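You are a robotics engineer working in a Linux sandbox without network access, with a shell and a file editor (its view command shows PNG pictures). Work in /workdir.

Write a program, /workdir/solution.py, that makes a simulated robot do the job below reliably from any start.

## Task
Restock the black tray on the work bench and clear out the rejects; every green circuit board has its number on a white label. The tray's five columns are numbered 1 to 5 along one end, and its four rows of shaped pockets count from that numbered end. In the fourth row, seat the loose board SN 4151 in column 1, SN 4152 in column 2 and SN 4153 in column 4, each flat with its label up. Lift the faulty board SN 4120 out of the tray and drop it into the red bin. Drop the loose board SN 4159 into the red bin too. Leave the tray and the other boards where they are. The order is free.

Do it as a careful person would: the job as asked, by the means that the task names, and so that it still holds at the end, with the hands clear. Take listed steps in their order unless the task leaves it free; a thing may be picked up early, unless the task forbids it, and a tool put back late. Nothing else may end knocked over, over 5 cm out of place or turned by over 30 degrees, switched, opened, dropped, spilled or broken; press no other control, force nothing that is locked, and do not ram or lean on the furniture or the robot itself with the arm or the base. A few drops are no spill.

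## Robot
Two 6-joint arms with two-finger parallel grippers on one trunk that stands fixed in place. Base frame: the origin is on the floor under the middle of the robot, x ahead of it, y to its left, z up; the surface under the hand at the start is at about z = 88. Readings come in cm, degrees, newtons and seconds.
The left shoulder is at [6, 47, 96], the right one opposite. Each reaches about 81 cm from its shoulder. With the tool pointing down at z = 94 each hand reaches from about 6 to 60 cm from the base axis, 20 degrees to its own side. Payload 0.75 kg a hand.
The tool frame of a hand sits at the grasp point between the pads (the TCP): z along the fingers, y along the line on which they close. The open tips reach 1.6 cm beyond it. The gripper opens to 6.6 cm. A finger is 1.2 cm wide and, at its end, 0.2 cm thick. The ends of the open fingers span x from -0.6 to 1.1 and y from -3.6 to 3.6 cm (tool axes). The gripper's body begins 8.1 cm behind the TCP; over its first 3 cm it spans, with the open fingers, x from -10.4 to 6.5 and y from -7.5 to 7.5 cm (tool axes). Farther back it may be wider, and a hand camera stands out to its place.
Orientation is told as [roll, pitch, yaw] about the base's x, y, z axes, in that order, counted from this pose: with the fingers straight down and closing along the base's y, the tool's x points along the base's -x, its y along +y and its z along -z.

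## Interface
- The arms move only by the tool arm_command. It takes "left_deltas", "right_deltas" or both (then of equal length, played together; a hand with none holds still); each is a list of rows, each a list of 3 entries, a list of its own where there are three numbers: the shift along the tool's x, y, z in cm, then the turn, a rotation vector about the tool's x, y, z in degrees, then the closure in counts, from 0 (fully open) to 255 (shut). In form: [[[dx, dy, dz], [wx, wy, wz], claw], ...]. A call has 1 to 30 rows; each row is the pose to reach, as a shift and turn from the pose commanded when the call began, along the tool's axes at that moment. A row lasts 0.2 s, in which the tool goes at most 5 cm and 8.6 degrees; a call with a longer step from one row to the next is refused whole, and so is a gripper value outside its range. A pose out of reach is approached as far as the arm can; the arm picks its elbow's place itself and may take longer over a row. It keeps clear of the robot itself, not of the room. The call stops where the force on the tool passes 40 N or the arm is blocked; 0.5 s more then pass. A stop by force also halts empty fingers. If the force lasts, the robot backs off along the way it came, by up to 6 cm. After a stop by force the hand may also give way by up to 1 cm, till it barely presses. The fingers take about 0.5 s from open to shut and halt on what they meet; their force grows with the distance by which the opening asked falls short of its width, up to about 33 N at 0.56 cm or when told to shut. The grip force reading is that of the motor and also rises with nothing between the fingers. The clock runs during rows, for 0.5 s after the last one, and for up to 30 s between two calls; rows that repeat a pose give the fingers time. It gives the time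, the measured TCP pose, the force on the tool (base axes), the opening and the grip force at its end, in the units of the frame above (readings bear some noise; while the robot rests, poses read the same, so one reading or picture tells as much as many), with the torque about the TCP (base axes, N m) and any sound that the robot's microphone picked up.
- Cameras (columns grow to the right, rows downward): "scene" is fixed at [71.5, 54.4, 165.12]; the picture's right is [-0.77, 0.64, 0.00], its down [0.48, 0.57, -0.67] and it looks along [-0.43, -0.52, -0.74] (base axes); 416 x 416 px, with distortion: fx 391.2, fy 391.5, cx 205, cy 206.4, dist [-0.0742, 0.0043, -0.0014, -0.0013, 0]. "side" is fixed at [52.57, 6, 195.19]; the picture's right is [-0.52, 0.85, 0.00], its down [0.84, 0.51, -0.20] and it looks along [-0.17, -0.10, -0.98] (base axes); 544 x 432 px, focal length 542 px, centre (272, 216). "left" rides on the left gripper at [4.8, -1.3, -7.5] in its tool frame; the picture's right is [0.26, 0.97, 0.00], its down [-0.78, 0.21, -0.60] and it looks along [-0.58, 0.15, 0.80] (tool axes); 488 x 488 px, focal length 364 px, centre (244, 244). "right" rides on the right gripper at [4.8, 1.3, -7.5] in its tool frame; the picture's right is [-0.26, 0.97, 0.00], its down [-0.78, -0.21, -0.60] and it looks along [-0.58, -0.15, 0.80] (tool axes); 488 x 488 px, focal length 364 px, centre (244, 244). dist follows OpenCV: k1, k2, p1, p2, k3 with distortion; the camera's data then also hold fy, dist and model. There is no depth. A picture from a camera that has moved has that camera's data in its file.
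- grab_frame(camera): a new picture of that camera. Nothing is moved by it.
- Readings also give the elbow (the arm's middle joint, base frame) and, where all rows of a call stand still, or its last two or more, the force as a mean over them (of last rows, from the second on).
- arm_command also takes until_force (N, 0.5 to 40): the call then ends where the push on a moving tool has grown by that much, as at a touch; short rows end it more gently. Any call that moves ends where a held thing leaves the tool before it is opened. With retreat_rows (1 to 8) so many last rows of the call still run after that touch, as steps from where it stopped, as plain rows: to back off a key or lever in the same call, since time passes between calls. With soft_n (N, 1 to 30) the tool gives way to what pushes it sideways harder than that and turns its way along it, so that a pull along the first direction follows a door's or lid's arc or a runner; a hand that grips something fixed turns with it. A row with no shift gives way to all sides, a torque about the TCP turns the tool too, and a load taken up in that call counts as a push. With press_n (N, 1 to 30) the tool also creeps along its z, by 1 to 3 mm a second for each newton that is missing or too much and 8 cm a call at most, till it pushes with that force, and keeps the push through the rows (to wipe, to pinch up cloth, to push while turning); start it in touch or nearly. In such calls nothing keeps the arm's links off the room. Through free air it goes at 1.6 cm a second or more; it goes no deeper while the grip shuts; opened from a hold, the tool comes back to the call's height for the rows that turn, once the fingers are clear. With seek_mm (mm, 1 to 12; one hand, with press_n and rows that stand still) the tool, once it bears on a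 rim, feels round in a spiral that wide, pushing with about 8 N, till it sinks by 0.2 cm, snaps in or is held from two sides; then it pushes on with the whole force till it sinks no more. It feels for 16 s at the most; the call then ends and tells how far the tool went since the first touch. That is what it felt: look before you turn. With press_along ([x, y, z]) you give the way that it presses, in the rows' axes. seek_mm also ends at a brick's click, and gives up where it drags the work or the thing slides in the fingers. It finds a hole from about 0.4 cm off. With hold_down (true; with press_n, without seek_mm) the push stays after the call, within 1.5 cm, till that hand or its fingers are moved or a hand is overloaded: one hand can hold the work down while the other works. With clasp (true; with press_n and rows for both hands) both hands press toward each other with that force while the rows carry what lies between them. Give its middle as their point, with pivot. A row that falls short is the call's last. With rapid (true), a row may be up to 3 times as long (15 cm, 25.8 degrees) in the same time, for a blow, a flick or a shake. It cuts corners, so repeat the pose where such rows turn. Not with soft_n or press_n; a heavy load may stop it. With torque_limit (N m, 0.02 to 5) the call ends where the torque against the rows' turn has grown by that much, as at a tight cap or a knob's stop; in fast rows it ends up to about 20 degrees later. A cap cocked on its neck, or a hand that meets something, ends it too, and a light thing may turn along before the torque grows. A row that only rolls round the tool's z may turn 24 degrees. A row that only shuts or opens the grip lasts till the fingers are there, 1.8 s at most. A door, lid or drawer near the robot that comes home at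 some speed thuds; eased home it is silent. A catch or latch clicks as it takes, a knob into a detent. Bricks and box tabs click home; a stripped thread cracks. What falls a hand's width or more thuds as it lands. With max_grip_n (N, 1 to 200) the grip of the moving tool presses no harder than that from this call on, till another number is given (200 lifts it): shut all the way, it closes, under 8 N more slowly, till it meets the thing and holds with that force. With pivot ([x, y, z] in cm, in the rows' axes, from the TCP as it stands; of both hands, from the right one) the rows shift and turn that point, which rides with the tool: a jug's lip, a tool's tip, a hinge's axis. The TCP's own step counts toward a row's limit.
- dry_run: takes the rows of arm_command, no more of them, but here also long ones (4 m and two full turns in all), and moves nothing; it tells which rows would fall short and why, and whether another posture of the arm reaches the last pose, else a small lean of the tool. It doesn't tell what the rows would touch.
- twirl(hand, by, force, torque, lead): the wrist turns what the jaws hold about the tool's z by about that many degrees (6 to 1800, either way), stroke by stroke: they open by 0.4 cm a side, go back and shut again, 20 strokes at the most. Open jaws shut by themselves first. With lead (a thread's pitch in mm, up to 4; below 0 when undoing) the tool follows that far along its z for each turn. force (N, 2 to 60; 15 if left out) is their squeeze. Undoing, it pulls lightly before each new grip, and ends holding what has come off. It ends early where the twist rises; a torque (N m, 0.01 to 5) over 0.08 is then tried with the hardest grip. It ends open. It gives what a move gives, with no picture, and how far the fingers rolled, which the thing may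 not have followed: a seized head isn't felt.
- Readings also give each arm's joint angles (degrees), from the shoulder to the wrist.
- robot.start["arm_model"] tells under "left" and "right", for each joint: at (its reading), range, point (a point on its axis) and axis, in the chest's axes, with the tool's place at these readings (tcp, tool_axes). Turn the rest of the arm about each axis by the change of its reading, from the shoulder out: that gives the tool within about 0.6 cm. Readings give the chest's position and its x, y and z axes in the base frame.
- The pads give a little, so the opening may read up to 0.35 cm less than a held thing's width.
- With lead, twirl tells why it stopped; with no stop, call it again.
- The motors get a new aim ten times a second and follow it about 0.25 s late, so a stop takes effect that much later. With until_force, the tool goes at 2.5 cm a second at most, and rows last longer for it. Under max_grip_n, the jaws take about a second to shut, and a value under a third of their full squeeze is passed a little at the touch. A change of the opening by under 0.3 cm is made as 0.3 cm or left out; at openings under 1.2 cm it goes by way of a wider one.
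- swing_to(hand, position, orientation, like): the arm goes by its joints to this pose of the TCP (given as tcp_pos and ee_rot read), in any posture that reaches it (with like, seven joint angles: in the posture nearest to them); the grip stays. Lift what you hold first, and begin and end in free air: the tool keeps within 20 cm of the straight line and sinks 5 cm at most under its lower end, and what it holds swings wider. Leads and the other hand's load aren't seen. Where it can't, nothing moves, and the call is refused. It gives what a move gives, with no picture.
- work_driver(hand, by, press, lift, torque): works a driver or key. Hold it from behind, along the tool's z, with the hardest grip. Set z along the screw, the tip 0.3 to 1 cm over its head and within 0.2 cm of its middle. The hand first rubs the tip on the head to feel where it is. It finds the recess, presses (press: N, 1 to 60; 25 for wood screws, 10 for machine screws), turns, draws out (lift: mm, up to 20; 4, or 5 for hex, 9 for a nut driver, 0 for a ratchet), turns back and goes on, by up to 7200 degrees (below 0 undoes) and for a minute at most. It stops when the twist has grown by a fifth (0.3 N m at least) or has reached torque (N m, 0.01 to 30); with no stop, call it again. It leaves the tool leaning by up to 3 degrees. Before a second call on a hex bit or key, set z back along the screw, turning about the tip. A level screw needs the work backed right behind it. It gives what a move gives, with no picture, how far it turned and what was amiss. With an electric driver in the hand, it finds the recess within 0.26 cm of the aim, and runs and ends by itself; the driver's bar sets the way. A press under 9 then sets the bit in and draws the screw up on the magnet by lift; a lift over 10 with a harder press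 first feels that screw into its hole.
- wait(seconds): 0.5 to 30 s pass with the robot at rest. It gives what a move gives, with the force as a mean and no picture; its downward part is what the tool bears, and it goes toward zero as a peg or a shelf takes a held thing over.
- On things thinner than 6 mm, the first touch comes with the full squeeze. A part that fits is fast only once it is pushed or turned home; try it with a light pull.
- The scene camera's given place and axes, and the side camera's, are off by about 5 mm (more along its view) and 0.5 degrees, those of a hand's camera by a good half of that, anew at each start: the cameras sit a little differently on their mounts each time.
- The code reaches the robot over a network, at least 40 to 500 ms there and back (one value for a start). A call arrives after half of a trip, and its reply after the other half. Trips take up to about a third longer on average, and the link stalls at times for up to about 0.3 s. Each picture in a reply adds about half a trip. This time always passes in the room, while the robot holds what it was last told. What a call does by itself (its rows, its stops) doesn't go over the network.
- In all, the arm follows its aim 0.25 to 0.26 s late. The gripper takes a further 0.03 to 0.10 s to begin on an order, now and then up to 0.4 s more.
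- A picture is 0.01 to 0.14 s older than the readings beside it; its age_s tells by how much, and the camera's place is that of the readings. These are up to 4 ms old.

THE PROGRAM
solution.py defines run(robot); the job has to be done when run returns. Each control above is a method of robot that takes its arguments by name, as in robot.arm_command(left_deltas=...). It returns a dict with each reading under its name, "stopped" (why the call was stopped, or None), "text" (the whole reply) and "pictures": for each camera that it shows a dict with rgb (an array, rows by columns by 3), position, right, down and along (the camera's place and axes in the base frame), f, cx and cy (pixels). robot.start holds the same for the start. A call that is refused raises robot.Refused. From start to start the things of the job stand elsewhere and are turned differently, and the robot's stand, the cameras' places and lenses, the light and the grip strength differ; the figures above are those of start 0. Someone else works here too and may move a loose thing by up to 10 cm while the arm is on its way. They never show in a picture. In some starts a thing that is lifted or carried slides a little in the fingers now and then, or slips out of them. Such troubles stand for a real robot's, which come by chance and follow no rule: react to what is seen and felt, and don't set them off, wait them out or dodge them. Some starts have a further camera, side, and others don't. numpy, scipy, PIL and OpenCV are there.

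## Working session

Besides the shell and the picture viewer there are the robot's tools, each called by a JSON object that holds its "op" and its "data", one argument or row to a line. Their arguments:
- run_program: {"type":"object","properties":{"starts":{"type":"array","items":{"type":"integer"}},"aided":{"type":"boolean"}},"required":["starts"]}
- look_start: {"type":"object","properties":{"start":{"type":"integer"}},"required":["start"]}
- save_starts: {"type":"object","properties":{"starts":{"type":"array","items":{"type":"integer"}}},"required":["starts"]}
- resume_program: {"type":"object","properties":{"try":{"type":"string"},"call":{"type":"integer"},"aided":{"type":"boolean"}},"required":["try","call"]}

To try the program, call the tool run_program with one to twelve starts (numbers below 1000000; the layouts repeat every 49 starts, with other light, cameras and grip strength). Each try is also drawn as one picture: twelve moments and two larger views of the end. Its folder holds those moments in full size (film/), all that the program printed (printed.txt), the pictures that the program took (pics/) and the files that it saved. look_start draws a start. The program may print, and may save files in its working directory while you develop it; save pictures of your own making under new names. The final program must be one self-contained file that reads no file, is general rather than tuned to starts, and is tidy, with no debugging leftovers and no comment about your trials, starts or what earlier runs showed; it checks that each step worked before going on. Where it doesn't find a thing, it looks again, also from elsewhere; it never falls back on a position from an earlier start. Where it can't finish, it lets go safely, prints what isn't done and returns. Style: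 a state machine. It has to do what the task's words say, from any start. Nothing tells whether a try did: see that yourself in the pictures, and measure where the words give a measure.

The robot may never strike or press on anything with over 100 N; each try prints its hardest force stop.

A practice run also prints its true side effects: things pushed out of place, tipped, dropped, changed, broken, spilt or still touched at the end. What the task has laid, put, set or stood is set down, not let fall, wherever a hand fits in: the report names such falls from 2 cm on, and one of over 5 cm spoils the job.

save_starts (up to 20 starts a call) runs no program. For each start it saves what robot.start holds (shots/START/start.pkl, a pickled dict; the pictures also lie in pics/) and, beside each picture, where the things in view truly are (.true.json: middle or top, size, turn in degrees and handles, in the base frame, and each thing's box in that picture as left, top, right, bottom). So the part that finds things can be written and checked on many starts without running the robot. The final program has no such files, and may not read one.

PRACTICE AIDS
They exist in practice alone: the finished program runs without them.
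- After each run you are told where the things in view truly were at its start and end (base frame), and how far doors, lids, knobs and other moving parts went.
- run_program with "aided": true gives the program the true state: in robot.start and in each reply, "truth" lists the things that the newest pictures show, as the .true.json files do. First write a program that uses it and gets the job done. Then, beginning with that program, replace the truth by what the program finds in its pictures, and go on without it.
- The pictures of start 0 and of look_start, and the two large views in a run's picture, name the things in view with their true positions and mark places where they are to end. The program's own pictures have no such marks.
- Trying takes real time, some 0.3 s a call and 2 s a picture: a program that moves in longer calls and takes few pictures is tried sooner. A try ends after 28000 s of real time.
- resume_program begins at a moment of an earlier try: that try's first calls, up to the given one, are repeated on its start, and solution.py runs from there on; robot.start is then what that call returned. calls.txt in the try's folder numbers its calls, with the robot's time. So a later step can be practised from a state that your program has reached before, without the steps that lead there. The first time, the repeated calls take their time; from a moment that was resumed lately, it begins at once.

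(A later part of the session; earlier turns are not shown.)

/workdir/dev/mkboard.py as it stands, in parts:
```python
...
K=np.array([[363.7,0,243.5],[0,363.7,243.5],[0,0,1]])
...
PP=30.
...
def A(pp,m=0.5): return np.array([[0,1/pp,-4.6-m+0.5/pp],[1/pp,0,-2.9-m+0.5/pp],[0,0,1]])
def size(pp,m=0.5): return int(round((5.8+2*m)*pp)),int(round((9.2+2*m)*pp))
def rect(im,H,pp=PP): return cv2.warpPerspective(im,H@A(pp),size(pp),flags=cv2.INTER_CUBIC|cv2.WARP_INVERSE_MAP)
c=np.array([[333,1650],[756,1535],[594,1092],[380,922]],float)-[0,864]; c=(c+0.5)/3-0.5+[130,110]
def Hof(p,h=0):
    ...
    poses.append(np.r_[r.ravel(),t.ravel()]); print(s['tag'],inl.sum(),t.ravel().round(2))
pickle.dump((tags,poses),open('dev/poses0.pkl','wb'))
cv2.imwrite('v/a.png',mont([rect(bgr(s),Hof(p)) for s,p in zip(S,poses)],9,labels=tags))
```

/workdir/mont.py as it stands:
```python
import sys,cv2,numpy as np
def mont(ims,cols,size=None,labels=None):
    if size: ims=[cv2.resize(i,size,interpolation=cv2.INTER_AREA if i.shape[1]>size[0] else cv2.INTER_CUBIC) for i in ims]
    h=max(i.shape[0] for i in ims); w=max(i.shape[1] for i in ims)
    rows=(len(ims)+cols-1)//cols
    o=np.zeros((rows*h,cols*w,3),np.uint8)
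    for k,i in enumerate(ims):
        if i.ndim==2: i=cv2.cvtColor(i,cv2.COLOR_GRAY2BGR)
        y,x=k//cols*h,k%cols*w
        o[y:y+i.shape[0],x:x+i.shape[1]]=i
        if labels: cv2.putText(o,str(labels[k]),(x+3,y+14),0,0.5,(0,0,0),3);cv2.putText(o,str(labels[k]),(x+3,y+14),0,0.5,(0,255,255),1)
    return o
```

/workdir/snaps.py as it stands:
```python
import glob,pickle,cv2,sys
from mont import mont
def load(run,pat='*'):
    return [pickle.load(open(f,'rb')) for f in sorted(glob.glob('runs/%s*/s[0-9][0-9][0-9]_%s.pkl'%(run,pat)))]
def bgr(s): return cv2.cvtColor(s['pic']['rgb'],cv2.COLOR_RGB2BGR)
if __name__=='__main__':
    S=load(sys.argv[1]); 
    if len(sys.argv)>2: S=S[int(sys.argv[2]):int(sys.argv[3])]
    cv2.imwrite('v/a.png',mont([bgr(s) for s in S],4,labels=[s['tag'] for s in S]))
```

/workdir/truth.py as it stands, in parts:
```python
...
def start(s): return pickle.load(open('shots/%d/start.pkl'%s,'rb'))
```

View /workdir/v/a.png

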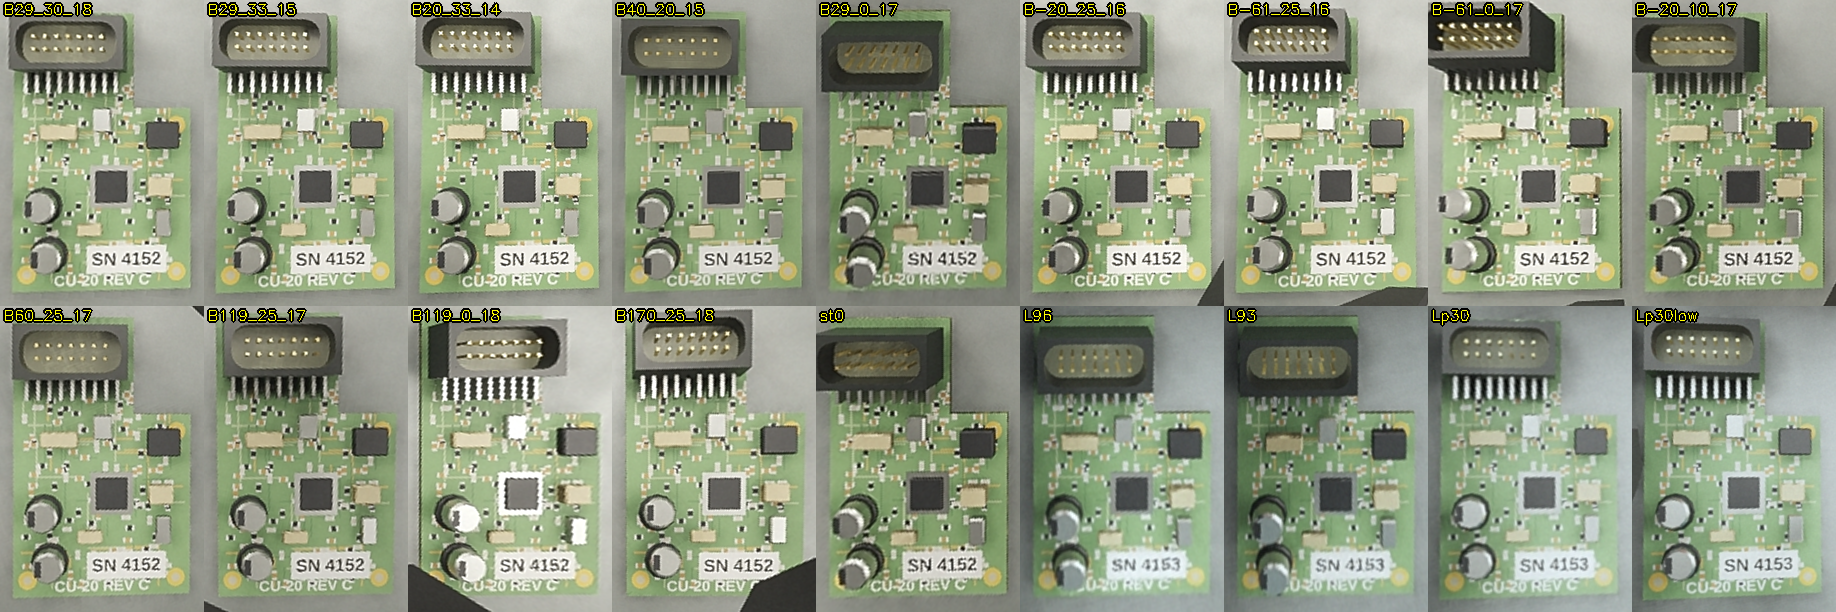

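```bash
cd /workdir; cat > dev/mkboard2.py <<'E'
exec(open('dev/mkboard.py').read().split("c=np.array([[333")[0])
def Hof(p,h=0):
    R=Rot.from_rotvec(p[:3]).as_matrix(); return K@np.c_[R[:,0],R[:,1],p[3:6]+h*R[:,2]]
def pr(H,P): q=np.c_[P,np.ones(len(P))]@H.T; return q[:,:2]/q[:,2:]
_,poses=pickle.load(open('dev/poses0.pkl','rb')); poses=np.array(poses)
def nrm(im):
    g=cv2.cvtColor(im,6).astype(np.float32); g=np.log(g+10); g=cv2.GaussianBlur(g,(0,0),1.0); return g-cv2.GaussianBlur(g,(0,0),6)
for it in range(4):
    Rs=[rect(bgr(s),Hof(p)) for s,p in zip(S,poses)]
    N=np.array([nrm(r) for r in Rs]); med=np.median(N,0); 
    var=cv2.GaussianBlur(np.mean(np.abs(N-med),0),(0,0),3); en=cv2.GaussianBlur(np.abs(med),(0,0),3)
    mask=np.zeros(med.shape,np.uint8); mask[95:288,22:182]=1; mask[:118,130:]=0
    mask[175:285,:80]=0; mask[110:160,135:190]=0; mask[165:245,140:190]=0; mask[105:140,85:120]=0; mask[120:148,35:85]=0; mask[165:212,88:135]=0; mask[240:275,140:165]=0
    c=cv2.goodFeaturesToTrack(med,90,0.03,8,mask=mask).reshape(-1,2).astype(int)
    obs=[];r=7
    for j,(x,y) in enumerate(c):
        T=med[y-r:y+r+1,x-r:x+r+1]
        for i in range(len(S)):
            m=cv2.matchTemplate(N[i][y-r-4:y+r+5,x-r-4:x+r+5],T,cv2.TM_CCOEFF_NORMED)
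            v,u=np.unravel_index(m.argmax(),m.shape)
            if m.max()<0.8 or min(u,v)==0 or max(u,v)==8: continue
            du=0.5*(m[v,u-1]-m[v,u+1])/(m[v,u-1]-2*m[v,u]+m[v,u+1]); dv=0.5*(m[v-1,u]-m[v+1,u])/(m[v-1,u]-2*m[v,u]+m[v+1,u])
            obs.append((i,j,*pr(Hof(poses[i])@A(PP),[[x+u-4+du,y+v-4+dv]])[0]))
    obs=np.array(obs); I=obs[:,0].astype(int); J=obs[:,1].astype(int); P0=pr(A(PP),c.astype(float)); n=len(S)
    def f(z):
        ps=z[:6*n].reshape(n,6); P=z[6*n:].reshape(-1,2); R=Rot.from_rotvec(ps[:,:3]).as_matrix()
        q=np.einsum('nij,nj->ni',R[I][:,:,:2],P[J])+ps[I,3:]
        return np.r_[(q[:,:2]/q[:,2:]*363.7+243.5-obs[:,2:]).ravel(),0.05*(P-P0).ravel()]
    o=least_squares(f,np.r_[poses.ravel(),P0.ravel()],loss='soft_l1',f_scale=0.3,max_nfev=15)
    poses=o.x[:6*n].reshape(n,6); print(len(obs),np.sqrt(np.mean(o.fun[:2*len(obs)]**2)),np.abs(o.x[6*n:]-P0.ravel()).max())
pickle.dump((tags,poses),open('dev/poses1.pkl','wb'))
pp=60
Rs=np.array([rect(bgr(s),Hof(p),pp) for s,p in zip(S,poses)][:14]); med=np.median(Rs,0).astype(np.uint8)
g=med[...,1].astype(float)-med[...,2]*.5-med[...,0]*.5
from scipy.ndimage import gaussian_filter1d as gf
def edge(prof,lo):
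    d=np.abs(gf(prof,1.5,order=1)); k=d.argmax(); return lo+k+0.5*(d[k-1]-d[k+1])/(d[k-1]-2*d[k]+d[k+1])
cx=lambda u:(u+.5)/pp-3.4; cy=lambda v:(v+.5)/pp-5.1
for v in (200,300,380,575): print('left',cy(v),cx(edge(g[v-8:v+8,10:45].mean(0),10)))
for v in (230,300,400,500): print('right',cy(v),cx(edge(g[v-8:v+8,362:400].mean(0),362)))
for u in (50,200,350): print('bottom',cx(u),cy(edge(g[572:605,u-8:u+8].mean(1),572)))
for u in (300,350): print('notchX',cx(u),cy(edge(g[195:228,u-8:u+8].mean(1),195)))
for v in (50,100,170): print('notchY',cy(v),cx(edge(g[v-8:v+8,255:290].mean(0),255)))
for u in (258,): print('top',cx(u),cy(edge(g[10:50,u-3:u+3].mean(1),10)))
out=[med]
for h in (1.1,1.2,1.3): out.append(np.median(np.array([rect(bgr(s),Hof(p,h),pp) for s,p in zip(S,poses)][:14]),0).astype(np.uint8))
cv2.imwrite('v/a.png',mont(out,4))
E
python3 dev/mkboard2.py
```

```text
916 0.0928054269167061 0.03189652549621513
982 0.07031502695920008 0.007549444593781818
968 0.06962512711311432 0.008576249014999204
969 0.06938601144961269 0.008292573927331626
left -1.7583333333333329 -2.9102874473481135
left -0.0916666666666659 -2.9085445520344666
left 1.2416666666666671 -2.9039767981811364
left 4.491666666666667 -2.904043454890054
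right -1.2583333333333329 2.9433114164735694
right -0.0916666666666659 2.9404787311283003
right 1.5750000000000002 2.9449319247081323
right 3.241666666666667 2.957308592075312
bottom -2.558333333333333 4.560713234577918
bottom -0.058333333333333126 4.5617728359290215
bottom 2.441666666666667 4.536795165741614
notchX 1.6083333333333338 -1.4932274205120737
notchX 2.441666666666667 -1.4941041440375602
notchY -4.258333333333333 1.0280959090731376
notchY -3.425 1.0171792198582188
notchY -2.258333333333333 0.9351311252851828
top 0.9083333333333337 -4.7148885232285425
```

View /workdir/v/a.png

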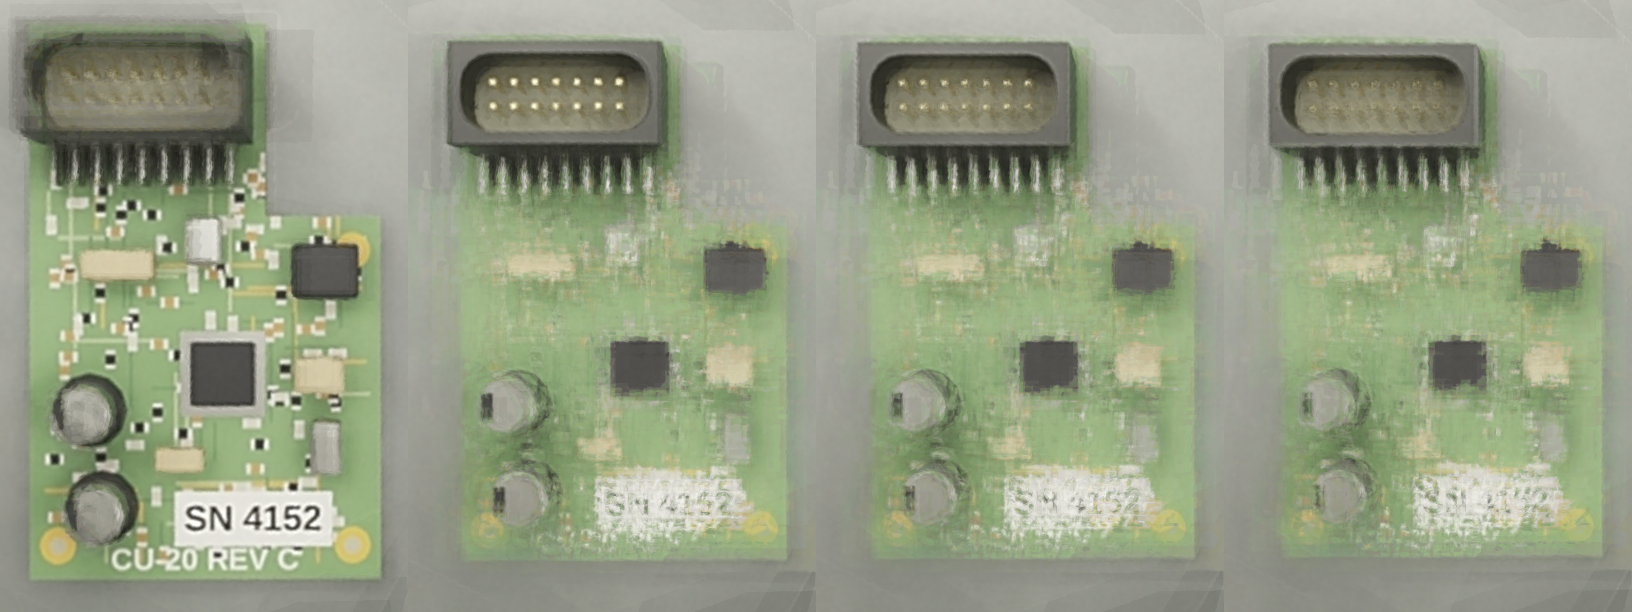

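```bash
cd /workdir; cat > dev/mkboard3.py <<'E'
exec(open('dev/mkboard.py').read().split("c=np.array([[333")[0])
def Hof(p,h=0):
    R=Rot.from_rotvec(p[:3]).as_matrix(); return K@np.c_[R[:,0],R[:,1],p[3:6]+h*R[:,2]]
_,poses=pickle.load(open('dev/poses1.pkl','rb'))
new=[]
for p in poses:
    R=Rot.from_rotvec(p[:3]); t=(p[3:]+R.apply([-0.078,0.02,0]))/1.008
    new.append(np.r_[(R*Rot.from_euler('z',0.15,degrees=True)).as_rotvec(),t])
pickle.dump((tags,new),open('dev/poses2.pkl','wb'))
pp=60
Rs=np.array([rect(bgr(s),Hof(p),pp) for s,p in zip(S,new)][:14]).astype(float)
Rs=Rs/ Rs[:,200:560,40:370].mean((1,2))[:,None,None]*Rs[:,200:560,40:370].mean((0,1,2))
med=np.median(Rs,0).clip(0,255).astype(np.uint8)
cv2.imwrite('dev/board60.png',med)
top=np.median(np.array([rect(bgr(s),Hof(p,1.2),pp) for s,p in zip(S,new)][:14]),0).astype(np.uint8)
cv2.imwrite('dev/boardtop60.png',top)
def grid(im):
    im=cv2.resize(im,None,fx=2,fy=2,interpolation=cv2.INTER_CUBIC)
    for Y in np.arange(-3,3.1,1): u=int((Y+3.4)*120); cv2.line(im,(u,0),(u,2000),(255,0,0),1); cv2.putText(im,'%d'%Y,(u+2,12),0,.5,(255,0,0))
    for X in np.arange(-5,5.1,1): v=int((X+5.1)*120); cv2.line(im,(0,v),(2000,v),(255,0,0),1); cv2.putText(im,'%d'%X,(2,v-2),0,.5,(255,0,0))
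    return im
cv2.imwrite('v/a.png',np.hstack([grid(med),grid(top)[:,:600]]))
E
python3 dev/mkboard3.py
```

```text
(no output)
```

View /workdir/v/a.png

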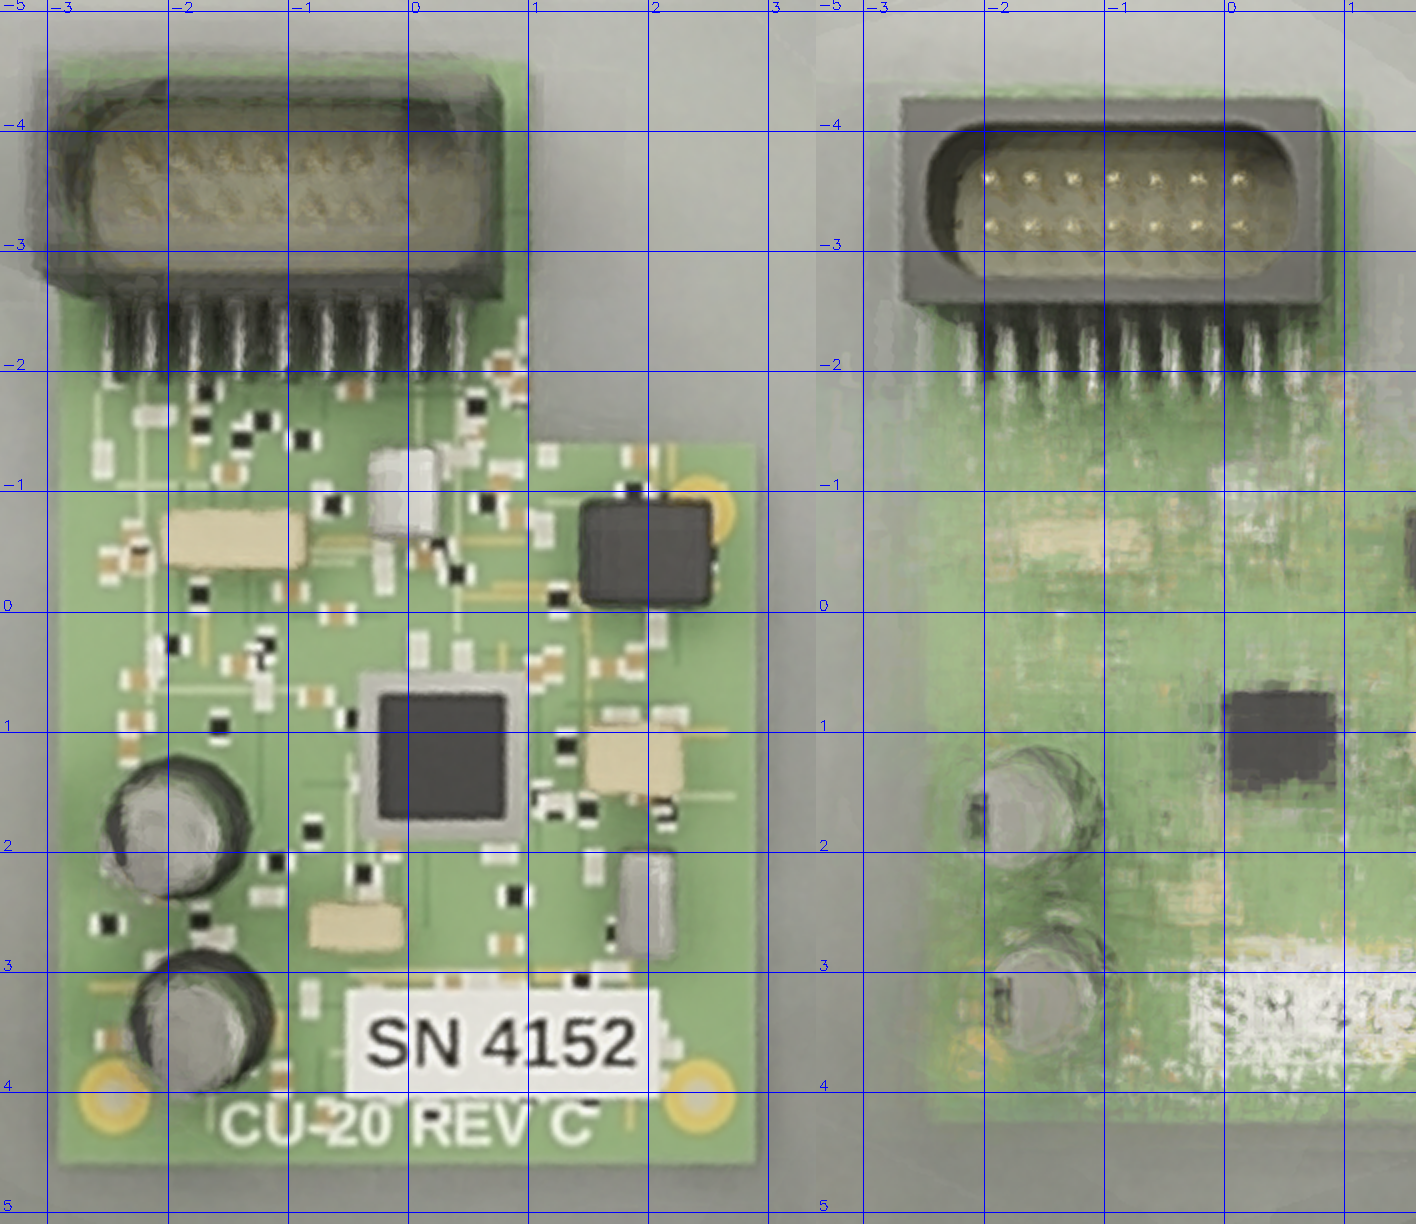

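```bash
cd /workdir; cat > dev/mkdata.py <<'E'
import cv2,numpy as np,base64,textwrap
im=cv2.imread('dev/board60.png'); pp=60
Y,X=np.meshgrid((np.arange(im.shape[1])+.5)/pp-3.4,(np.arange(im.shape[0])+.5)/pp-5.1)
inside=(abs(X)<4.6)&(abs(Y)<2.9)&~((X<-1.4)&(Y>1.0))
im[~inside]=(150,150,150)
im[inside&(X<-2.5)]=(105,150,120)
top=cv2.imread('dev/boardtop60.png'); con=(X>-4.27)&(X<-2.56)&(Y>-2.7)&(Y<0.87); im[con]=(80,84,84)
im[(X>3.3)&(X<3.88)&(Y>1.23)&(Y<1.98)]=im[(X>3.3)&(X<3.88)&(Y>1.23)&(Y<1.98)].mean(0)
sm=cv2.resize(im,(102,153),interpolation=cv2.INTER_AREA)
b=cv2.imencode('.jpg',sm,[cv2.IMWRITE_JPEG_QUALITY,80,cv2.IMWRITE_JPEG_OPTIMIZE,1,cv2.IMWRITE_JPEG_SAMPLING_FACTOR,cv2.IMWRITE_JPEG_SAMPLING_FACTOR_444])[1].tobytes()
print(len(b))
open('dev/face.txt','w').write('\n'.join(textwrap.wrap(base64.b64encode(b).decode(),100)))
E
python3 dev/mkdata.py
mkdir -p src; cat > src/10_geom.py <<'E'
# ---------------------------------------------------------------- geometry (cm, degrees)

def pose(R=None, p=(0, 0, 0)):
    T = np.eye(4)
    T[:3, :3] = np.eye(3) if R is None else R
    T[:3, 3] = p
    return T


def inv(T):
    return pose(T[:3, :3].T, -T[:3, :3].T @ T[:3, 3])


def apply(T, points):
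    return np.asarray(points, float) @ T[:3, :3].T + T[:3, 3]


def turn(vector):
    """Rotation matrix of a rotation vector in degrees."""
    return cv2.Rodrigues(np.radians(np.asarray(vector, float)))[0]


def turn_vector(R):
    return Rotation.from_matrix(R[:3, :3]).as_rotvec(degrees=True)


def twist(v):
    """Pose of a small motion: three shifts, three turns in radians."""
    return pose(cv2.Rodrigues(np.asarray(v[3:6], float))[0], v[:3])


def flat(x, y, z, yaw):
    return pose(turn((0, 0, yaw)), (x, y, z))


def yaw_of(T):
    return math.degrees(math.atan2(T[1, 0], T[0, 0]))


def tilt_of(T):
    return math.degrees(math.acos(np.clip(T[2, 2], -1, 1)))


def wrap(angle):
    return (angle + 180) % 360 - 180


def gap(A, B):
    """Distance and angle between two poses."""
    return np.linalg.norm(A[:3, 3] - B[:3, 3]), np.linalg.norm(turn_vector(A[:3, :3].T @ B[:3, :3]))


def box_corners(x0, x1, y0, y1, z0, z1):
    return np.array([(x, y, z) for x in (x0, x1) for y in (y0, y1) for z in (z0, z1)], float)


def blur(image, sigma):
    return cv2.GaussianBlur(image, (0, 0), sigma) if sigma > 0.3 else image


def fill_hull(mask, pixels, value):
    pixels = np.clip(np.asarray(pixels), -1e4, 1e4)
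    cv2.fillConvexPoly(mask, cv2.convexHull(np.round(pixels * 16).astype(np.int32)), value, shift=4)


E
cat > src/20_view.py <<'E'
# ---------------------------------------------------------------- pictures

class View:
    """One picture, without distortion. `camera` is its pose in the base frame, as far as it is known."""

    def __init__(self, picture):
        self.K = np.array([[picture['f'], 0, picture['cx'] - 0.5],
                           [0, picture.get('fy', picture['f']), picture['cy'] - 0.5], [0, 0, 1.0]])
        rgb = np.ascontiguousarray(picture['rgb'])
        if picture.get('dist') is not None:
            rgb = cv2.undistort(rgb, self.K, np.asarray(picture['dist'], float))
        self.rgb = rgb.astype(np.float32)
        self.size = rgb.shape[1], rgb.shape[0]
        axes = np.array([picture['right'], picture['down'], picture['along']], float).T
        self.camera = pose(Rotation.from_matrix(axes).as_matrix(), picture['position'])
        self.clear = np.ones(rgb.shape[:2], np.uint8)
        self.features = features(self.rgb)

    def pixels(self, points):
        """Pixels of points that are given in the camera's frame."""
        q = np.asarray(points) @ self.K.T
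        return q[..., :2] / np.maximum(q[..., 2:], 0.05)

    def inside(self, pixels, border=0):
        return np.all((pixels >= border) & (pixels <= np.array(self.size) - 1 - border), axis=-1)

    def on_level(self, pixels, z):
        """Where the rays through these pixels meet the height z."""
        rays = np.c_[pixels, np.ones(len(pixels))] @ (self.camera[:3, :3] @ np.linalg.inv(self.K)).T
        return self.camera[:3, 3] + rays * ((z - self.camera[2, 3]) / np.minimum(rays[:, 2], -1e-3))[:, None]

    def rectify(self, image, T, grid, mode=cv2.INTER_LINEAR):
        """Resamples a picture on a grid in the plane z = 0 of the pose T (camera frame)."""
        H = self.K @ T[:3, [0, 1, 3]] @ grid.to_plane
        return cv2.warpPerspective(image, H, grid.size, flags=mode | cv2.WARP_INVERSE_MAP)


class Grid:
    """Samples of a plane: rows run along its x, columns along its y."""

    def __init__(self, x0, x1, y0, y1, per_cm):
        self.per_cm = per_cm
        self.size = round((y1 - y0) * per_cm), round((x1 - x0) * per_cm)
        step = 1 / per_cm
        self.to_plane = np.array([[0, step, x0 + step / 2], [step, 0, y0 + step / 2], [0, 0, 1]])
        self.y, self.x = np.meshgrid(y0 + step * (np.arange(self.size[0]) + 0.5),
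                                     x0 + step * (np.arange(self.size[1]) + 0.5))

    def pixels(self, points):
        return (np.asarray(points)[:, 1::-1] - self.to_plane[1::-1, 2]) * self.per_cm


def features(rgb):
    """Two channels that depend little on the light: log brightness and greenness."""
    r, g, b = cv2.split(rgb)
    total = r + g + b
    return cv2.merge([np.log(total / 3 + 12), np.clip((g - (r + 3 * b) / 4) / (total + 90), 0, 0.12)])


E
cat > src/30_board.py <<'E'
# ---------------------------------------------------------------- the circuit board
# Board frame: origin in the middle of the top face, x from the connector to the label, z up.

BOARD_OUTLINE = np.array([(-4.6, -2.9), (4.6, -2.9), (4.6, 2.9), (-1.4, 2.9), (-1.4, 1.0), (-4.6, 1.0)])
BOARD_THICKNESS = 0.16
CONNECTOR = (-4.27, -2.56, -2.7, 0.87, 0, 1.2)
TALL_PARTS = [CONNECTOR, (-2.56, -1.95, -2.4, 0.5, 0, 0.7), (1.3, 2.3, -2.4, -1.4, 0, 1.0), (2.9, 3.9, -2.2, -1.2, 0, 1.0)]
LOW_PARTS = [(-0.85, -0.35, -2.05, -0.85, 0, 0.25), (-1.35, -0.6, -0.3, 0.25, 0, 0.3), (-0.92, -0.05, 1.42, 2.52, 0, 0.35),
             (0.65, 1.72, -0.25, 0.8, 0, 0.15), (0.92, 1.52, 1.47, 2.28, 0, 0.35), (1.98, 2.88, 1.76, 2.23, 0, 0.35),
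             (2.43, 2.82, -0.82, -0.05, 0, 0.2)]
FACE_GRID = Grid(-5.1, 5.1, -3.4, 3.4, 15)


class BoardFinder:
    """Finds boards in a picture by laying the picture of a board's top face over it."""

    def __init__(self):
        face = cv2.imdecode(np.frombuffer(base64.b64decode(BOARD_FACE), np.uint8), cv2.IMREAD_COLOR)
        self.face = features(face[..., ::-1].astype(np.float32))
        body = np.zeros(self.face.shape[:2], np.uint8)
        cv2.fillPoly(body, [np.round(FACE_GRID.pixels(BOARD_OUTLINE) * 16).astype(np.int32)], 1, shift=4)
        self.body = cv2.erode(body, np.ones((3, 3), np.uint8))

    def usable(self, view, T, fine):
        """Per channel, the samples of the face that this picture shows undisturbed."""
        eye = inv(T)[:3, 3]
        seen = view.rectify(view.clear, T, FACE_GRID, cv2.INTER_NEAREST)
        level = np.ones_like(seen)
        for part in TALL_PARTS + LOW_PARTS if fine else TALL_PARTS[2:]:
            c = box_corners(*part)
            fill_hull(level, FACE_GRID.pixels(c + (c - eye) * c[:, 2:] / (eye[2] - c[:, 2:])), 0)
        if fine:
            inner = seen * cv2.erode(level, np.ones((2, 2), np.uint8)) * self.body
            return cv2.merge([inner, inner]).astype(np.float32)
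        return cv2.merge([seen * level * self.body * (FACE_GRID.x > -2.0).astype(np.uint8), seen * level]).astype(np.float32)

    @staticmethod
    def contrast(image, mask, sigma, window, stride):
        """Band-passed copy of an image with the same contrast everywhere; only masked samples count."""
        def shrink(a):
            return blur(a, sigma)[::stride, ::stride]

        def mean(a):
            return blur(a * weight, window / stride) / (blur(weight, window / stride) + 1e-4)
        weight = shrink(mask)
        band = shrink(image * mask) / (weight + 1e-4)
        band -= mean(band)
        return band / np.sqrt(mean(band ** 2) + np.float32([0.03, 0.006]) ** 2), weight

    def align(self, view, T, stages, prior=None):
        """Refines a board's pose T (camera frame). Gives the pose, the match (-1 to 1) and the share in view.

        `prior` is a pose and six weights that hold the result near it."""
        match = share = 0.0
        for sigma, window, stride, rounds in stages:
            eye = inv(T)[:3, 3]
            if T[2, 3] < 4 or eye[2] < max(2.5, 0.2 * np.linalg.norm(eye)):
                return T, -1.0, 0.0
            fine = stride == 1
            mask = self.usable(view, T, fine)
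            share = float((view.rectify(view.clear, T, FACE_GRID, cv2.INTER_NEAREST) * self.body).sum() / self.body.sum())
            if share < 0.12:
                return T, -1.0, share
            coarseness = FACE_GRID.per_cm * T[2, 3] / view.K[0, 0]
            source = blur(view.features, 0.4 / coarseness)
            model, weight = self.contrast(self.face, mask, math.hypot(sigma, 0.6 * coarseness), window, stride)
            use = weight > 0.6
            x, y = FACE_GRID.x[::stride, ::stride, None], FACE_GRID.y[::stride, ::stride, None]
            for _ in range(rounds):
                seen, _ = self.contrast(view.rectify(source, T, FACE_GRID), mask, sigma, window, stride)
                error = (model - seen) * use
                trust = use * np.float32([1, 0.3 if fine else 1]) / (1 + (blur(error ** 2, 1.5 + 2 / stride) / 0.6) ** 2)
                gx, gy = np.gradient((model + seen) * (0.5 * FACE_GRID.per_cm / stride), axis=(0, 1))
                eye = inv(T)[:3, 3]
                gz = (gx * (x - eye[0]) + gy * (y - eye[1])) / eye[2]
                J = np.stack([gx, gy, gz, gz * y, -gz * x, gy * x - gx * y], -1)[use]
                weighted = J * trust[use][:, None]
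                A, b = weighted.T @ J + np.diag([1, 1, 1, 30, 30, 30]), weighted.T @ error[use]
                if prior is not None:
                    off = inv(T) @ prior[0]
                    A += np.diag(prior[1])
                    b += prior[1] * np.r_[off[:3, 3], np.radians(turn_vector(off))]
                step = np.linalg.solve(A, b)
                step /= max(1, np.abs(step[:3]).max() / 1.0, np.abs(step[3:]).max() / 0.15)
                T = T @ twist(step)
                if np.abs(step[:3]).max() + 4 * np.abs(step[3:]).max() < 0.004 * stride ** 2:
                    break
            channel = use & np.array([True, not fine])
            a, b = model[channel], seen[channel]
            match = float(a @ b / (np.linalg.norm(a) * np.linalg.norm(b) + 1e-6))
        return T, match, share


COARSE = [(5.0, 24, 4, 12), (2.5, 14, 3, 10)]
FINE = [(1.3, 8, 2, 8), (0.6, 5, 1, 8)]
E
cat > dev/core.py <<'E'
import sys,os,glob,pickle,time,json
sys.path.insert(0,'/workdir')
import base64,math,cv2,numpy as np
from scipy.spatial.transform import Rotation
from mont import mont
np.set_printoptions(precision=2,suppress=True,linewidth=200)
BOARD_FACE=open('/workdir/dev/face.txt').read()
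for f in sorted(glob.glob('/workdir/src/[1-4]*.py')): exec(compile(open(f).read(),f,'exec'))
def load(run,pat='*'):
    return [pickle.load(open(f,'rb')) for f in sorted(glob.glob('/workdir/runs/%s*/s[0-9][0-9][0-9]_%s.pkl'%(run,pat)))]
def bgr(s): return cv2.cvtColor(s['pic']['rgb'],cv2.COLOR_RGB2BGR)
def draw(im,v,T,P,col=(0,0,255),closed=True,s=1):
    P=np.asarray(P,float)
    if P.shape[1]==2: P=np.c_[P,np.zeros(len(P))]
    q=(v.pixels(apply(T,P))+.5)*s-.5
    cv2.polylines(im,[np.round(np.clip(q,-1e4,1e4)*16).astype(np.int32)],closed,col,1,cv2.LINE_AA,4)
E
cat > dev/t1.py <<'E'
from core import *
bf=BoardFinder()
tags,poses=pickle.load(open('dev/poses2.pkl','rb')); ref={t:pose(cv2.Rodrigues(p[:3])[0],p[3:]) for t,p in zip(tags,poses)}
for s in load('004')+load('003'):
    t=s['tag']
    if t[0]=='B' or t[:2]=='st' or t=='far': W=flat(40.4,-39.2,88.16,29)
    elif t[0]=='L': W=flat(42,25.6,88.16,0)
    else: continue
    v=View(s['pic']); T0=inv(v.camera)@W; t0=time.time()
    T,m,sh=bf.align(v,T0,COARSE); T,m2,sh=bf.align(v,T,FINE); dt=time.time()-t0
    C=W@inv(T)
    print('%-11s %.2f %.2f %.2fs'%(t,m,m2,dt),'dpos',C[:3,3]-v.camera[:3,3],'drot(base)',turn_vector(C[:3,:3]@v.camera[:3,:3].T),'vsBA',np.array(gap(T,ref[t])) if t in ref else '',s[s['cam']+'_joint angles'])
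E
PYTHONPATH=dev python3 dev/t1.py
```

```text
4504Traceback (most recent call last):
  File "/workdir/dev/t1.py", line 1, in <module>
    from core import *
  File "/workdir/dev/core.py", line 3, in <module>
    import base64,math,cv2,numpy as np
ModuleNotFoundError: No module named 'cv2'
```

```bash
cd /workdir; echo $PYTHONPATH; python3 dev/t1.py
```

```text
far         0.10 0.02 0.06s dpos [ -5.07  11.43 -14.47] drot(base) [-24.73 -29.12 -18.23] vsBA  [14.7, -8.3, 0.0, 96.4, 0.8, 92.8, 14.8]
B29_30_18   0.91 0.97 0.04s dpos [0.64 0.59 0.59] drot(base) [-6.11  2.09  0.94] vsBA [0.01 0.16] [17.9, 17.3, 0.0, 89.4, -5.8, 103.0, -11.2]
B29_33_15   0.94 0.97 0.04s dpos [0.72 0.56 0.64] drot(base) [-5.98  2.18  1.21] vsBA [0.   0.14] [17.8, 22.4, 0.0, 88.5, -6.3, 101.5, -10.9]
B20_33_14   0.94 0.97 0.03s dpos [0.65 0.54 0.58] drot(base) [-5.93  2.44  1.51] vsBA [0.   0.08] [15.6, 23.6, 0.0, 88.3, -2.5, 101.1, -4.0]
B40_20_15   0.93 0.93 0.03s dpos [0.63 0.31 0.49] drot(base) [-5.66  1.94  1.17] vsBA [0.05 0.35] [17.2, 10.8, 0.0, 102.3, -7.5, 85.3, -21.4]
B29_0_17    0.89 0.90 0.03s dpos [0.57 0.07 0.24] drot(base) [-5.02  3.05  1.52] vsBA [0.03 0.06] [12.7, -6.5, 0.0, 120.3, 0.0, 66.0, -16.2]
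B-20_25_16  0.93 0.97 0.03s dpos [0.43 0.4  0.05] drot(base) [-4.9   3.42  2.29] vsBA [0.01 0.07] [9.0, 14.8, 0.0, 95.6, 12.1, 91.7, 27.4]
B-61_25_16  0.92 0.95 0.03s dpos [ 0.25  0.55 -0.45] drot(base) [-3.88  3.94  2.99] vsBA [0.   0.16] [3.9, 10.1, 0.0, 102.2, 22.8, 79.9, 58.5]
B-61_0_17   0.87 0.96 0.03s dpos [ 0.44  0.07 -0.55] drot(base) [-5.01  2.47  1.41] vsBA [0.   0.07] [21.3, 3.4, 0.0, 108.6, -0.1, 68.1, 82.5]
B-20_10_17  0.90 0.95 0.03s dpos [ 0.41  0.18 -0.15] drot(base) [-5.1   2.96  1.72] vsBA [0.01 0.05] [15.0, 2.7, 0.0, 107.4, 5.9, 77.6, 33.1]
B60_25_17   0.93 0.96 0.03s dpos [0.63 0.47 0.73] drot(base) [-6.1   1.21  0.53] vsBA [0.03 0.26] [21.2, 9.7, 0.0, 100.9, -15.5, 89.4, -36.2]
B119_25_17  0.90 0.95 0.03s dpos [0.77 0.28 0.61] drot(base) [-5.46  0.73  0.14] vsBA [0.01 0.26] [22.9, -1.5, 0.0, 115.4, -27.5, 65.8, -84.9]
B119_0_18   0.53 0.89 0.05s dpos [0.62 0.34 0.24] drot(base) [-4.3   3.52  1.37] vsBA [0.   0.24] [3.3, 3.4, 0.0, 107.0, 0.1, 69.6, -115.7]
B170_25_18  0.87 0.90 0.04s dpos [ 0.77  0.25 -0.31] drot(base) [-4.19  2.17  0.71] vsBA [0.   0.38] [15.0, -9.0, 0.0, 121.8, -14.9, 44.9, -147.0]
st0         0.91 0.92 0.03s dpos [ 0.55 -0.01 -0.04] drot(base) [-5.24  2.76  1.33] vsBA [0.01 0.08] [18.4, -6.7, 0.0, 117.7, -0.1, 69.5, 18.6]
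st0_1       0.90 0.92 0.03s dpos [ 0.56  0.   -0.05] drot(base) [-5.26  2.71  1.37] vsBA  [18.7, -7.0, 0.0, 118.5, -0.1, 69.3, 18.9]
st0_3       0.90 0.91 0.03s dpos [ 0.56 -0.03 -0.04] drot(base) [-5.19  2.75  1.38] vsBA  [18.8, -7.6, 0.0, 119.1, -0.1, 69.2, 19.0]
st0_5       0.90 0.92 0.03s dpos [ 0.56 -0.02 -0.04] drot(base) [-5.21  2.74  1.36] vsBA  [18.8, -7.6, 0.0, 119.1, -0.1, 69.2, 19.0]
st0_7       0.90 0.92 0.03s dpos [ 0.55  0.01 -0.02] drot(base) [-5.25  2.72  1.34] vsBA  [18.6, -7.6, 0.0, 118.8, -0.1, 69.2, 18.9]
st1_1       0.90 0.92 0.03s dpos [ 0.55 -0.02 -0.04] drot(base) [-5.26  2.72  1.34] vsBA  [18.8, -7.6, 0.0, 118.6, -0.1, 69.2, 19.0]
st1_3       0.91 0.92 0.03s dpos [ 0.55 -0.03 -0.02] drot(base) [-5.25  2.68  1.3 ] vsBA  [19.5, -7.6, 0.0, 118.4, -0.1, 69.2, 19.7]
st1_5       0.90 0.92 0.03s dpos [ 0.56 -0.03 -0.04] drot(base) [-5.25  2.7   1.31] vsBA  [19.3, -7.6, 0.0, 118.3, -0.1, 69.2, 19.5]
st1_7       0.91 0.92 0.03s dpos [ 0.54 -0.01 -0.03] drot(base) [-5.28  2.71  1.32] vsBA  [18.7, -7.6, 0.0, 118.3, -0.1, 69.2, 19.0]
st2_1       0.91 0.92 0.03s dpos [ 0.55 -0.01 -0.03] drot(base) [-5.21  2.78  1.31] vsBA  [18.6, -7.6, 0.0, 118.5, -0.1, 68.9, 18.9]
st2_3       0.91 0.92 0.03s dpos [ 0.55  0.   -0.02] drot(base) [-5.23  2.74  1.34] vsBA  [18.6, -7.6, 0.0, 118.7, -0.1, 68.4, 18.9]
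st2_5       0.90 0.92 0.03s dpos [ 0.55 -0.02 -0.  ] drot(base) [-5.19  2.8   1.32] vsBA  [18.6, -7.6, 0.0, 118.8, -0.1, 68.4, 18.9]
st2_7       0.90 0.92 0.03s dpos [ 0.57 -0.03 -0.02] drot(base) [-5.27  2.79  1.33] vsBA  [18.6, -7.6, 0.0, 118.7, -0.1, 69.1, 18.9]
L106        0.89 0.91 0.02s dpos [0.1  0.22 0.32] drot(base) [-0.54  0.58 -0.17] vsBA  [34.6, 6.5, 0.0, 82.8, 0.1, 91.9, 34.7]
L100        0.88 0.91 0.02s dpos [-0.    0.11  0.25] drot(base) [-0.41  0.39 -0.13] vsBA  [34.2, 6.4, 0.0, 93.0, 0.4, 80.3, 33.8]
L96         0.85 0.90 0.03s dpos [-0.05  0.09  0.23] drot(base) [-0.43  0.29 -0.19] vsBA [0.01 0.08] [34.5, 6.8, 0.0, 99.2, 0.1, 72.4, 34.6]
L93         0.84 0.91 0.03s dpos [-0.08  0.09  0.18] drot(base) [-0.4   0.21 -0.17] vsBA [0.01 0.07] [34.1, 9.0, 0.0, 102.0, -0.5, 68.2, 34.1]
Lp30        0.89 0.94 0.03s dpos [-0.17  0.15  0.18] drot(base) [-0.54 -0.3  -0.03] vsBA [0.02 0.75] [23.1, 30.4, 0.0, 63.1, 12.7, 112.0, 24.9]
Lp30low     0.89 0.95 0.04s dpos [-0.14  0.06  0.2 ] drot(base) [-0.45 -0.29 -0.04] vsBA [0.01 0.45] [22.9, 33.7, 0.0, 67.3, 12.0, 106.2, 23.3]
```

```bash
cd /workdir; cat > dev/t2.py <<'E'
from core import *
from scipy.optimize import least_squares
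bf=BoardFinder()
st=pickle.load(open('shots/0/start.pkl','rb')); M=st['arm_model']['right']
idx=[0,1,3,4,5,6]
def fk(q):
    T=np.eye(4)
    for i in idx:
        R=turn(np.array(M['axis'][i])*(q[i]-M['at'][i])); p=np.array(M['point'][i])
        T=T@pose(R,p-R@p)
    return pose(None,[0,0,96])@T@pose(np.array(M['tool_axes']).T,M['tcp'])
D=[]
W=flat(40.4,-39.2,88.16,29)
for s in load('004'):
    t=s['tag']
    if not(t[0]=='B' or t in('st0','st1_3','st2_7','far')): continue
    v=View(s['pic']); T0=inv(pose(v.camera[:3,:3].T@turn([-5,2.7,1.3])@v.camera[:3,:3]))@inv(v.camera)@W
    T,m,sh=bf.align(v,T0,COARSE+FINE)
    q=np.array(s['right_joint angles'])
    D.append((t,q,v.camera,T,m)); 
    tcp=pose(Rotation.from_euler('xyz',s['right_ee_rot'],degrees=True).as_matrix()@np.diag([-1.,1,-1]),s['right_tcp_pos'])
    E=inv(tcp)@v.camera
    print(t,'%.2f'%m,fk(q)[:3,3]-s['right_tcp_pos'],np.array(gap(fk(q),tcp)),E[:3,3],turn_vector(E))
def res(z,mode):
    out=[]
    for t,q,C,T,m in D:
        dq=np.zeros(7); dq[idx]=z[:6]
        if mode==0: Ct=fk(q+dq)@inv(fk(q))@C@twist(z[6:12])
        else:
            F=fk(q); # rotation about the TCP only, plus shift
            R=(fk(q+dq)@inv(F))[:3,:3]; Ct=pose(R,F[:3,3]-R@F[:3,3])@C@twist(z[6:12])
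        E=inv(W@twist(z[12:18]))@Ct@T
        out.append(np.r_[E[:3,3]/0.05,turn_vector(E)/0.2])
    return np.r_[np.ravel(out),z[:6]/5,z[6:9]/.3,z[9:12]/.006,z[12:15]/.04,z[15:17]/0.001,z[17]/0.006]
for mode in (0,1):
    o=least_squares(res,np.zeros(18),args=(mode,)); print(o.cost,o.x[:6],o.x[6:9],np.degrees(o.x[9:12]),o.x[12:15],np.degrees(o.x[15:]))
    print(o.fun[:6*len(D)].reshape(-1,6)*[.05,.05,.05,.2,.2,.2])
E
python3 dev/t2.py
```

```text
far 0.94 [-0.02  0.05 -0.03] [0.06 0.05] [ 4.81  1.21 -7.47] [-25.69 -33.39 100.9 ]
B29_30_18 0.97 [ 0.03  0.02 -0.02] [0.04 0.12] [ 4.8   1.21 -7.49] [-25.77 -33.4  100.82]
B29_33_15 0.97 [0.01 0.01 0.01] [0.01 0.06] [ 4.82  1.22 -7.5 ] [-25.7  -33.43 100.82]
B20_33_14 0.97 [0.02 0.03 0.03] [0.05 0.07] [ 4.77  1.21 -7.49] [-25.8  -33.37 100.8 ]
B40_20_15 0.93 [-0.03 -0.03 -0.02] [0.04 0.12] [ 4.88  1.22 -7.49] [-25.66 -33.35 100.88]
B29_0_17 0.90 [-0.04  0.04 -0.01] [0.05 0.07] [ 4.85  1.25 -7.47] [-25.7  -33.41 100.88]
B-20_25_16 0.97 [-0.03 -0.01  0.  ] [0.03 0.04] [ 4.77  1.23 -7.52] [-25.77 -33.34 100.9 ]
B-61_25_16 0.95 [-0.01  0.01 -0.01] [0.02 0.16] [ 4.78  1.3  -7.5 ] [-25.69 -33.39 100.79]
B-61_0_17 0.96 [-0.04  0.04 -0.01] [0.06 0.12] [ 4.77  1.28 -7.49] [-25.64 -33.36 100.83]
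B-20_10_17 0.95 [-0.    0.    0.03] [0.03 0.04] [ 4.77  1.23 -7.5 ] [-25.67 -33.36 100.8 ]
B60_25_17 0.96 [-0.02  0.02  0.03] [0.04 0.05] [ 4.87  1.22 -7.46] [-25.65 -33.34 100.87]
B119_25_17 0.95 [-0.02 -0.01  0.02] [0.03 0.09] [ 4.88  1.26 -7.45] [-25.67 -33.31 100.85]
B119_0_18 0.89 [-0.   -0.    0.04] [0.04 0.09] [ 4.88  1.25 -7.5 ] [-25.64 -33.38 100.82]
B170_25_18 0.90 [ 0.02 -0.01  0.01] [0.03 0.1 ] [ 4.86  1.33 -7.46] [-25.64 -33.41 100.78]
st0 0.92 [0.03 0.02 0.05] [0.06 0.12] [ 4.79  1.23 -7.49] [-25.7  -33.35 100.87]
st1_3 0.92 [0.   0.03 0.03] [0.04 0.08] [ 4.79  1.23 -7.48] [-25.73 -33.42 100.84]
st2_7 0.92 [-0.01  0.04  0.05] [0.07 0.11] [ 4.79  1.27 -7.51] [-25.7  -33.32 100.82]
201.82107310429055 [ 1.35  1.66 -2.27 -3.84  4.63  1.57] [ 0.1  -0.09  0.15] [ 0.1  -0.16 -0.12] [-0.39  0.12  0.07] [ 0.13 -0.05 -0.36]
[[-0.13 -0.11  0.24  0.22 -0.13 -0.12]
 [-0.11  0.04 -0.17  0.12 -0.04  0.01]
 [-0.14  0.07 -0.25 -0.06 -0.07  0.04]
 [-0.13  0.04 -0.3   0.11  0.02  0.08]
 [-0.05  0.04 -0.02  0.1   0.19 -0.08]
 [ 0.03 -0.02  0.15  0.17 -0.11  0.  ]
 [-0.15 -0.04 -0.2   0.17  0.2   0.14]
 [-0.15 -0.06 -0.11  0.27  0.15  0.3 ]
 [ 0.02  0.07  0.04  0.02  0.01 -0.02]
 [-0.02 -0.01  0.01  0.16  0.09  0.06]
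 [-0.01  0.06 -0.05  0.19 -0.05 -0.11]
 [ 0.1   0.04  0.11  0.01 -0.31 -0.28]
 [-0.1  -0.07 -0.05  0.08 -0.12 -0.05]
 [ 0.05 -0.01  0.19 -0.1   0.11 -0.12]
 [ 0.06  0.03  0.19  0.05 -0.15  0.01]
 [ 0.06  0.04  0.16  0.02 -0.15  0.02]
 [ 0.07  0.06  0.18  0.05 -0.2   0.01]]
643.0932686352619 [ 2.05 -0.14 -0.15 -4.19  4.34  1.54] [-0.22 -0.13 -0.  ] [ 0.1  -0.07 -0.09] [-0.1   0.38 -0.16] [-0.01 -0.    0.5 ]
[[-0.05 -0.07  0.24  0.1  -0.13 -0.22]
 [-0.19 -0.09 -0.5   0.06 -0.03 -0.01]
 [-0.25 -0.06 -0.57 -0.1  -0.05  0.04]
 [-0.21 -0.06 -0.53  0.06  0.03  0.07]
 [-0.1   0.03 -0.26  0.06  0.23 -0.04]
 [ 0.06 -0.04  0.2   0.11 -0.07  0.06]
 [ 0.   -0.07 -0.02  0.05  0.2   0.08]
 [ 0.16 -0.25  0.43  0.08  0.18  0.2 ]
 [-0.    0.34  0.24 -0.17 -0.06  0.04]
 [ 0.03  0.08  0.17  0.04  0.06  0.05]
 [-0.12  0.02 -0.52  0.15  0.02 -0.05]
 [ 0.    0.25 -0.32 -0.08 -0.14 -0.16]
 [ 0.32 -0.28  0.07 -0.03  0.09 -0.02]
 [ 0.14  0.17  0.47 -0.3   0.26 -0.05]
 [ 0.01  0.18  0.24 -0.05 -0.18  0.05]
 [ 0.02  0.21  0.21 -0.08 -0.18  0.07]
 [ 0.02  0.22  0.22 -0.05 -0.23  0.05]]
```

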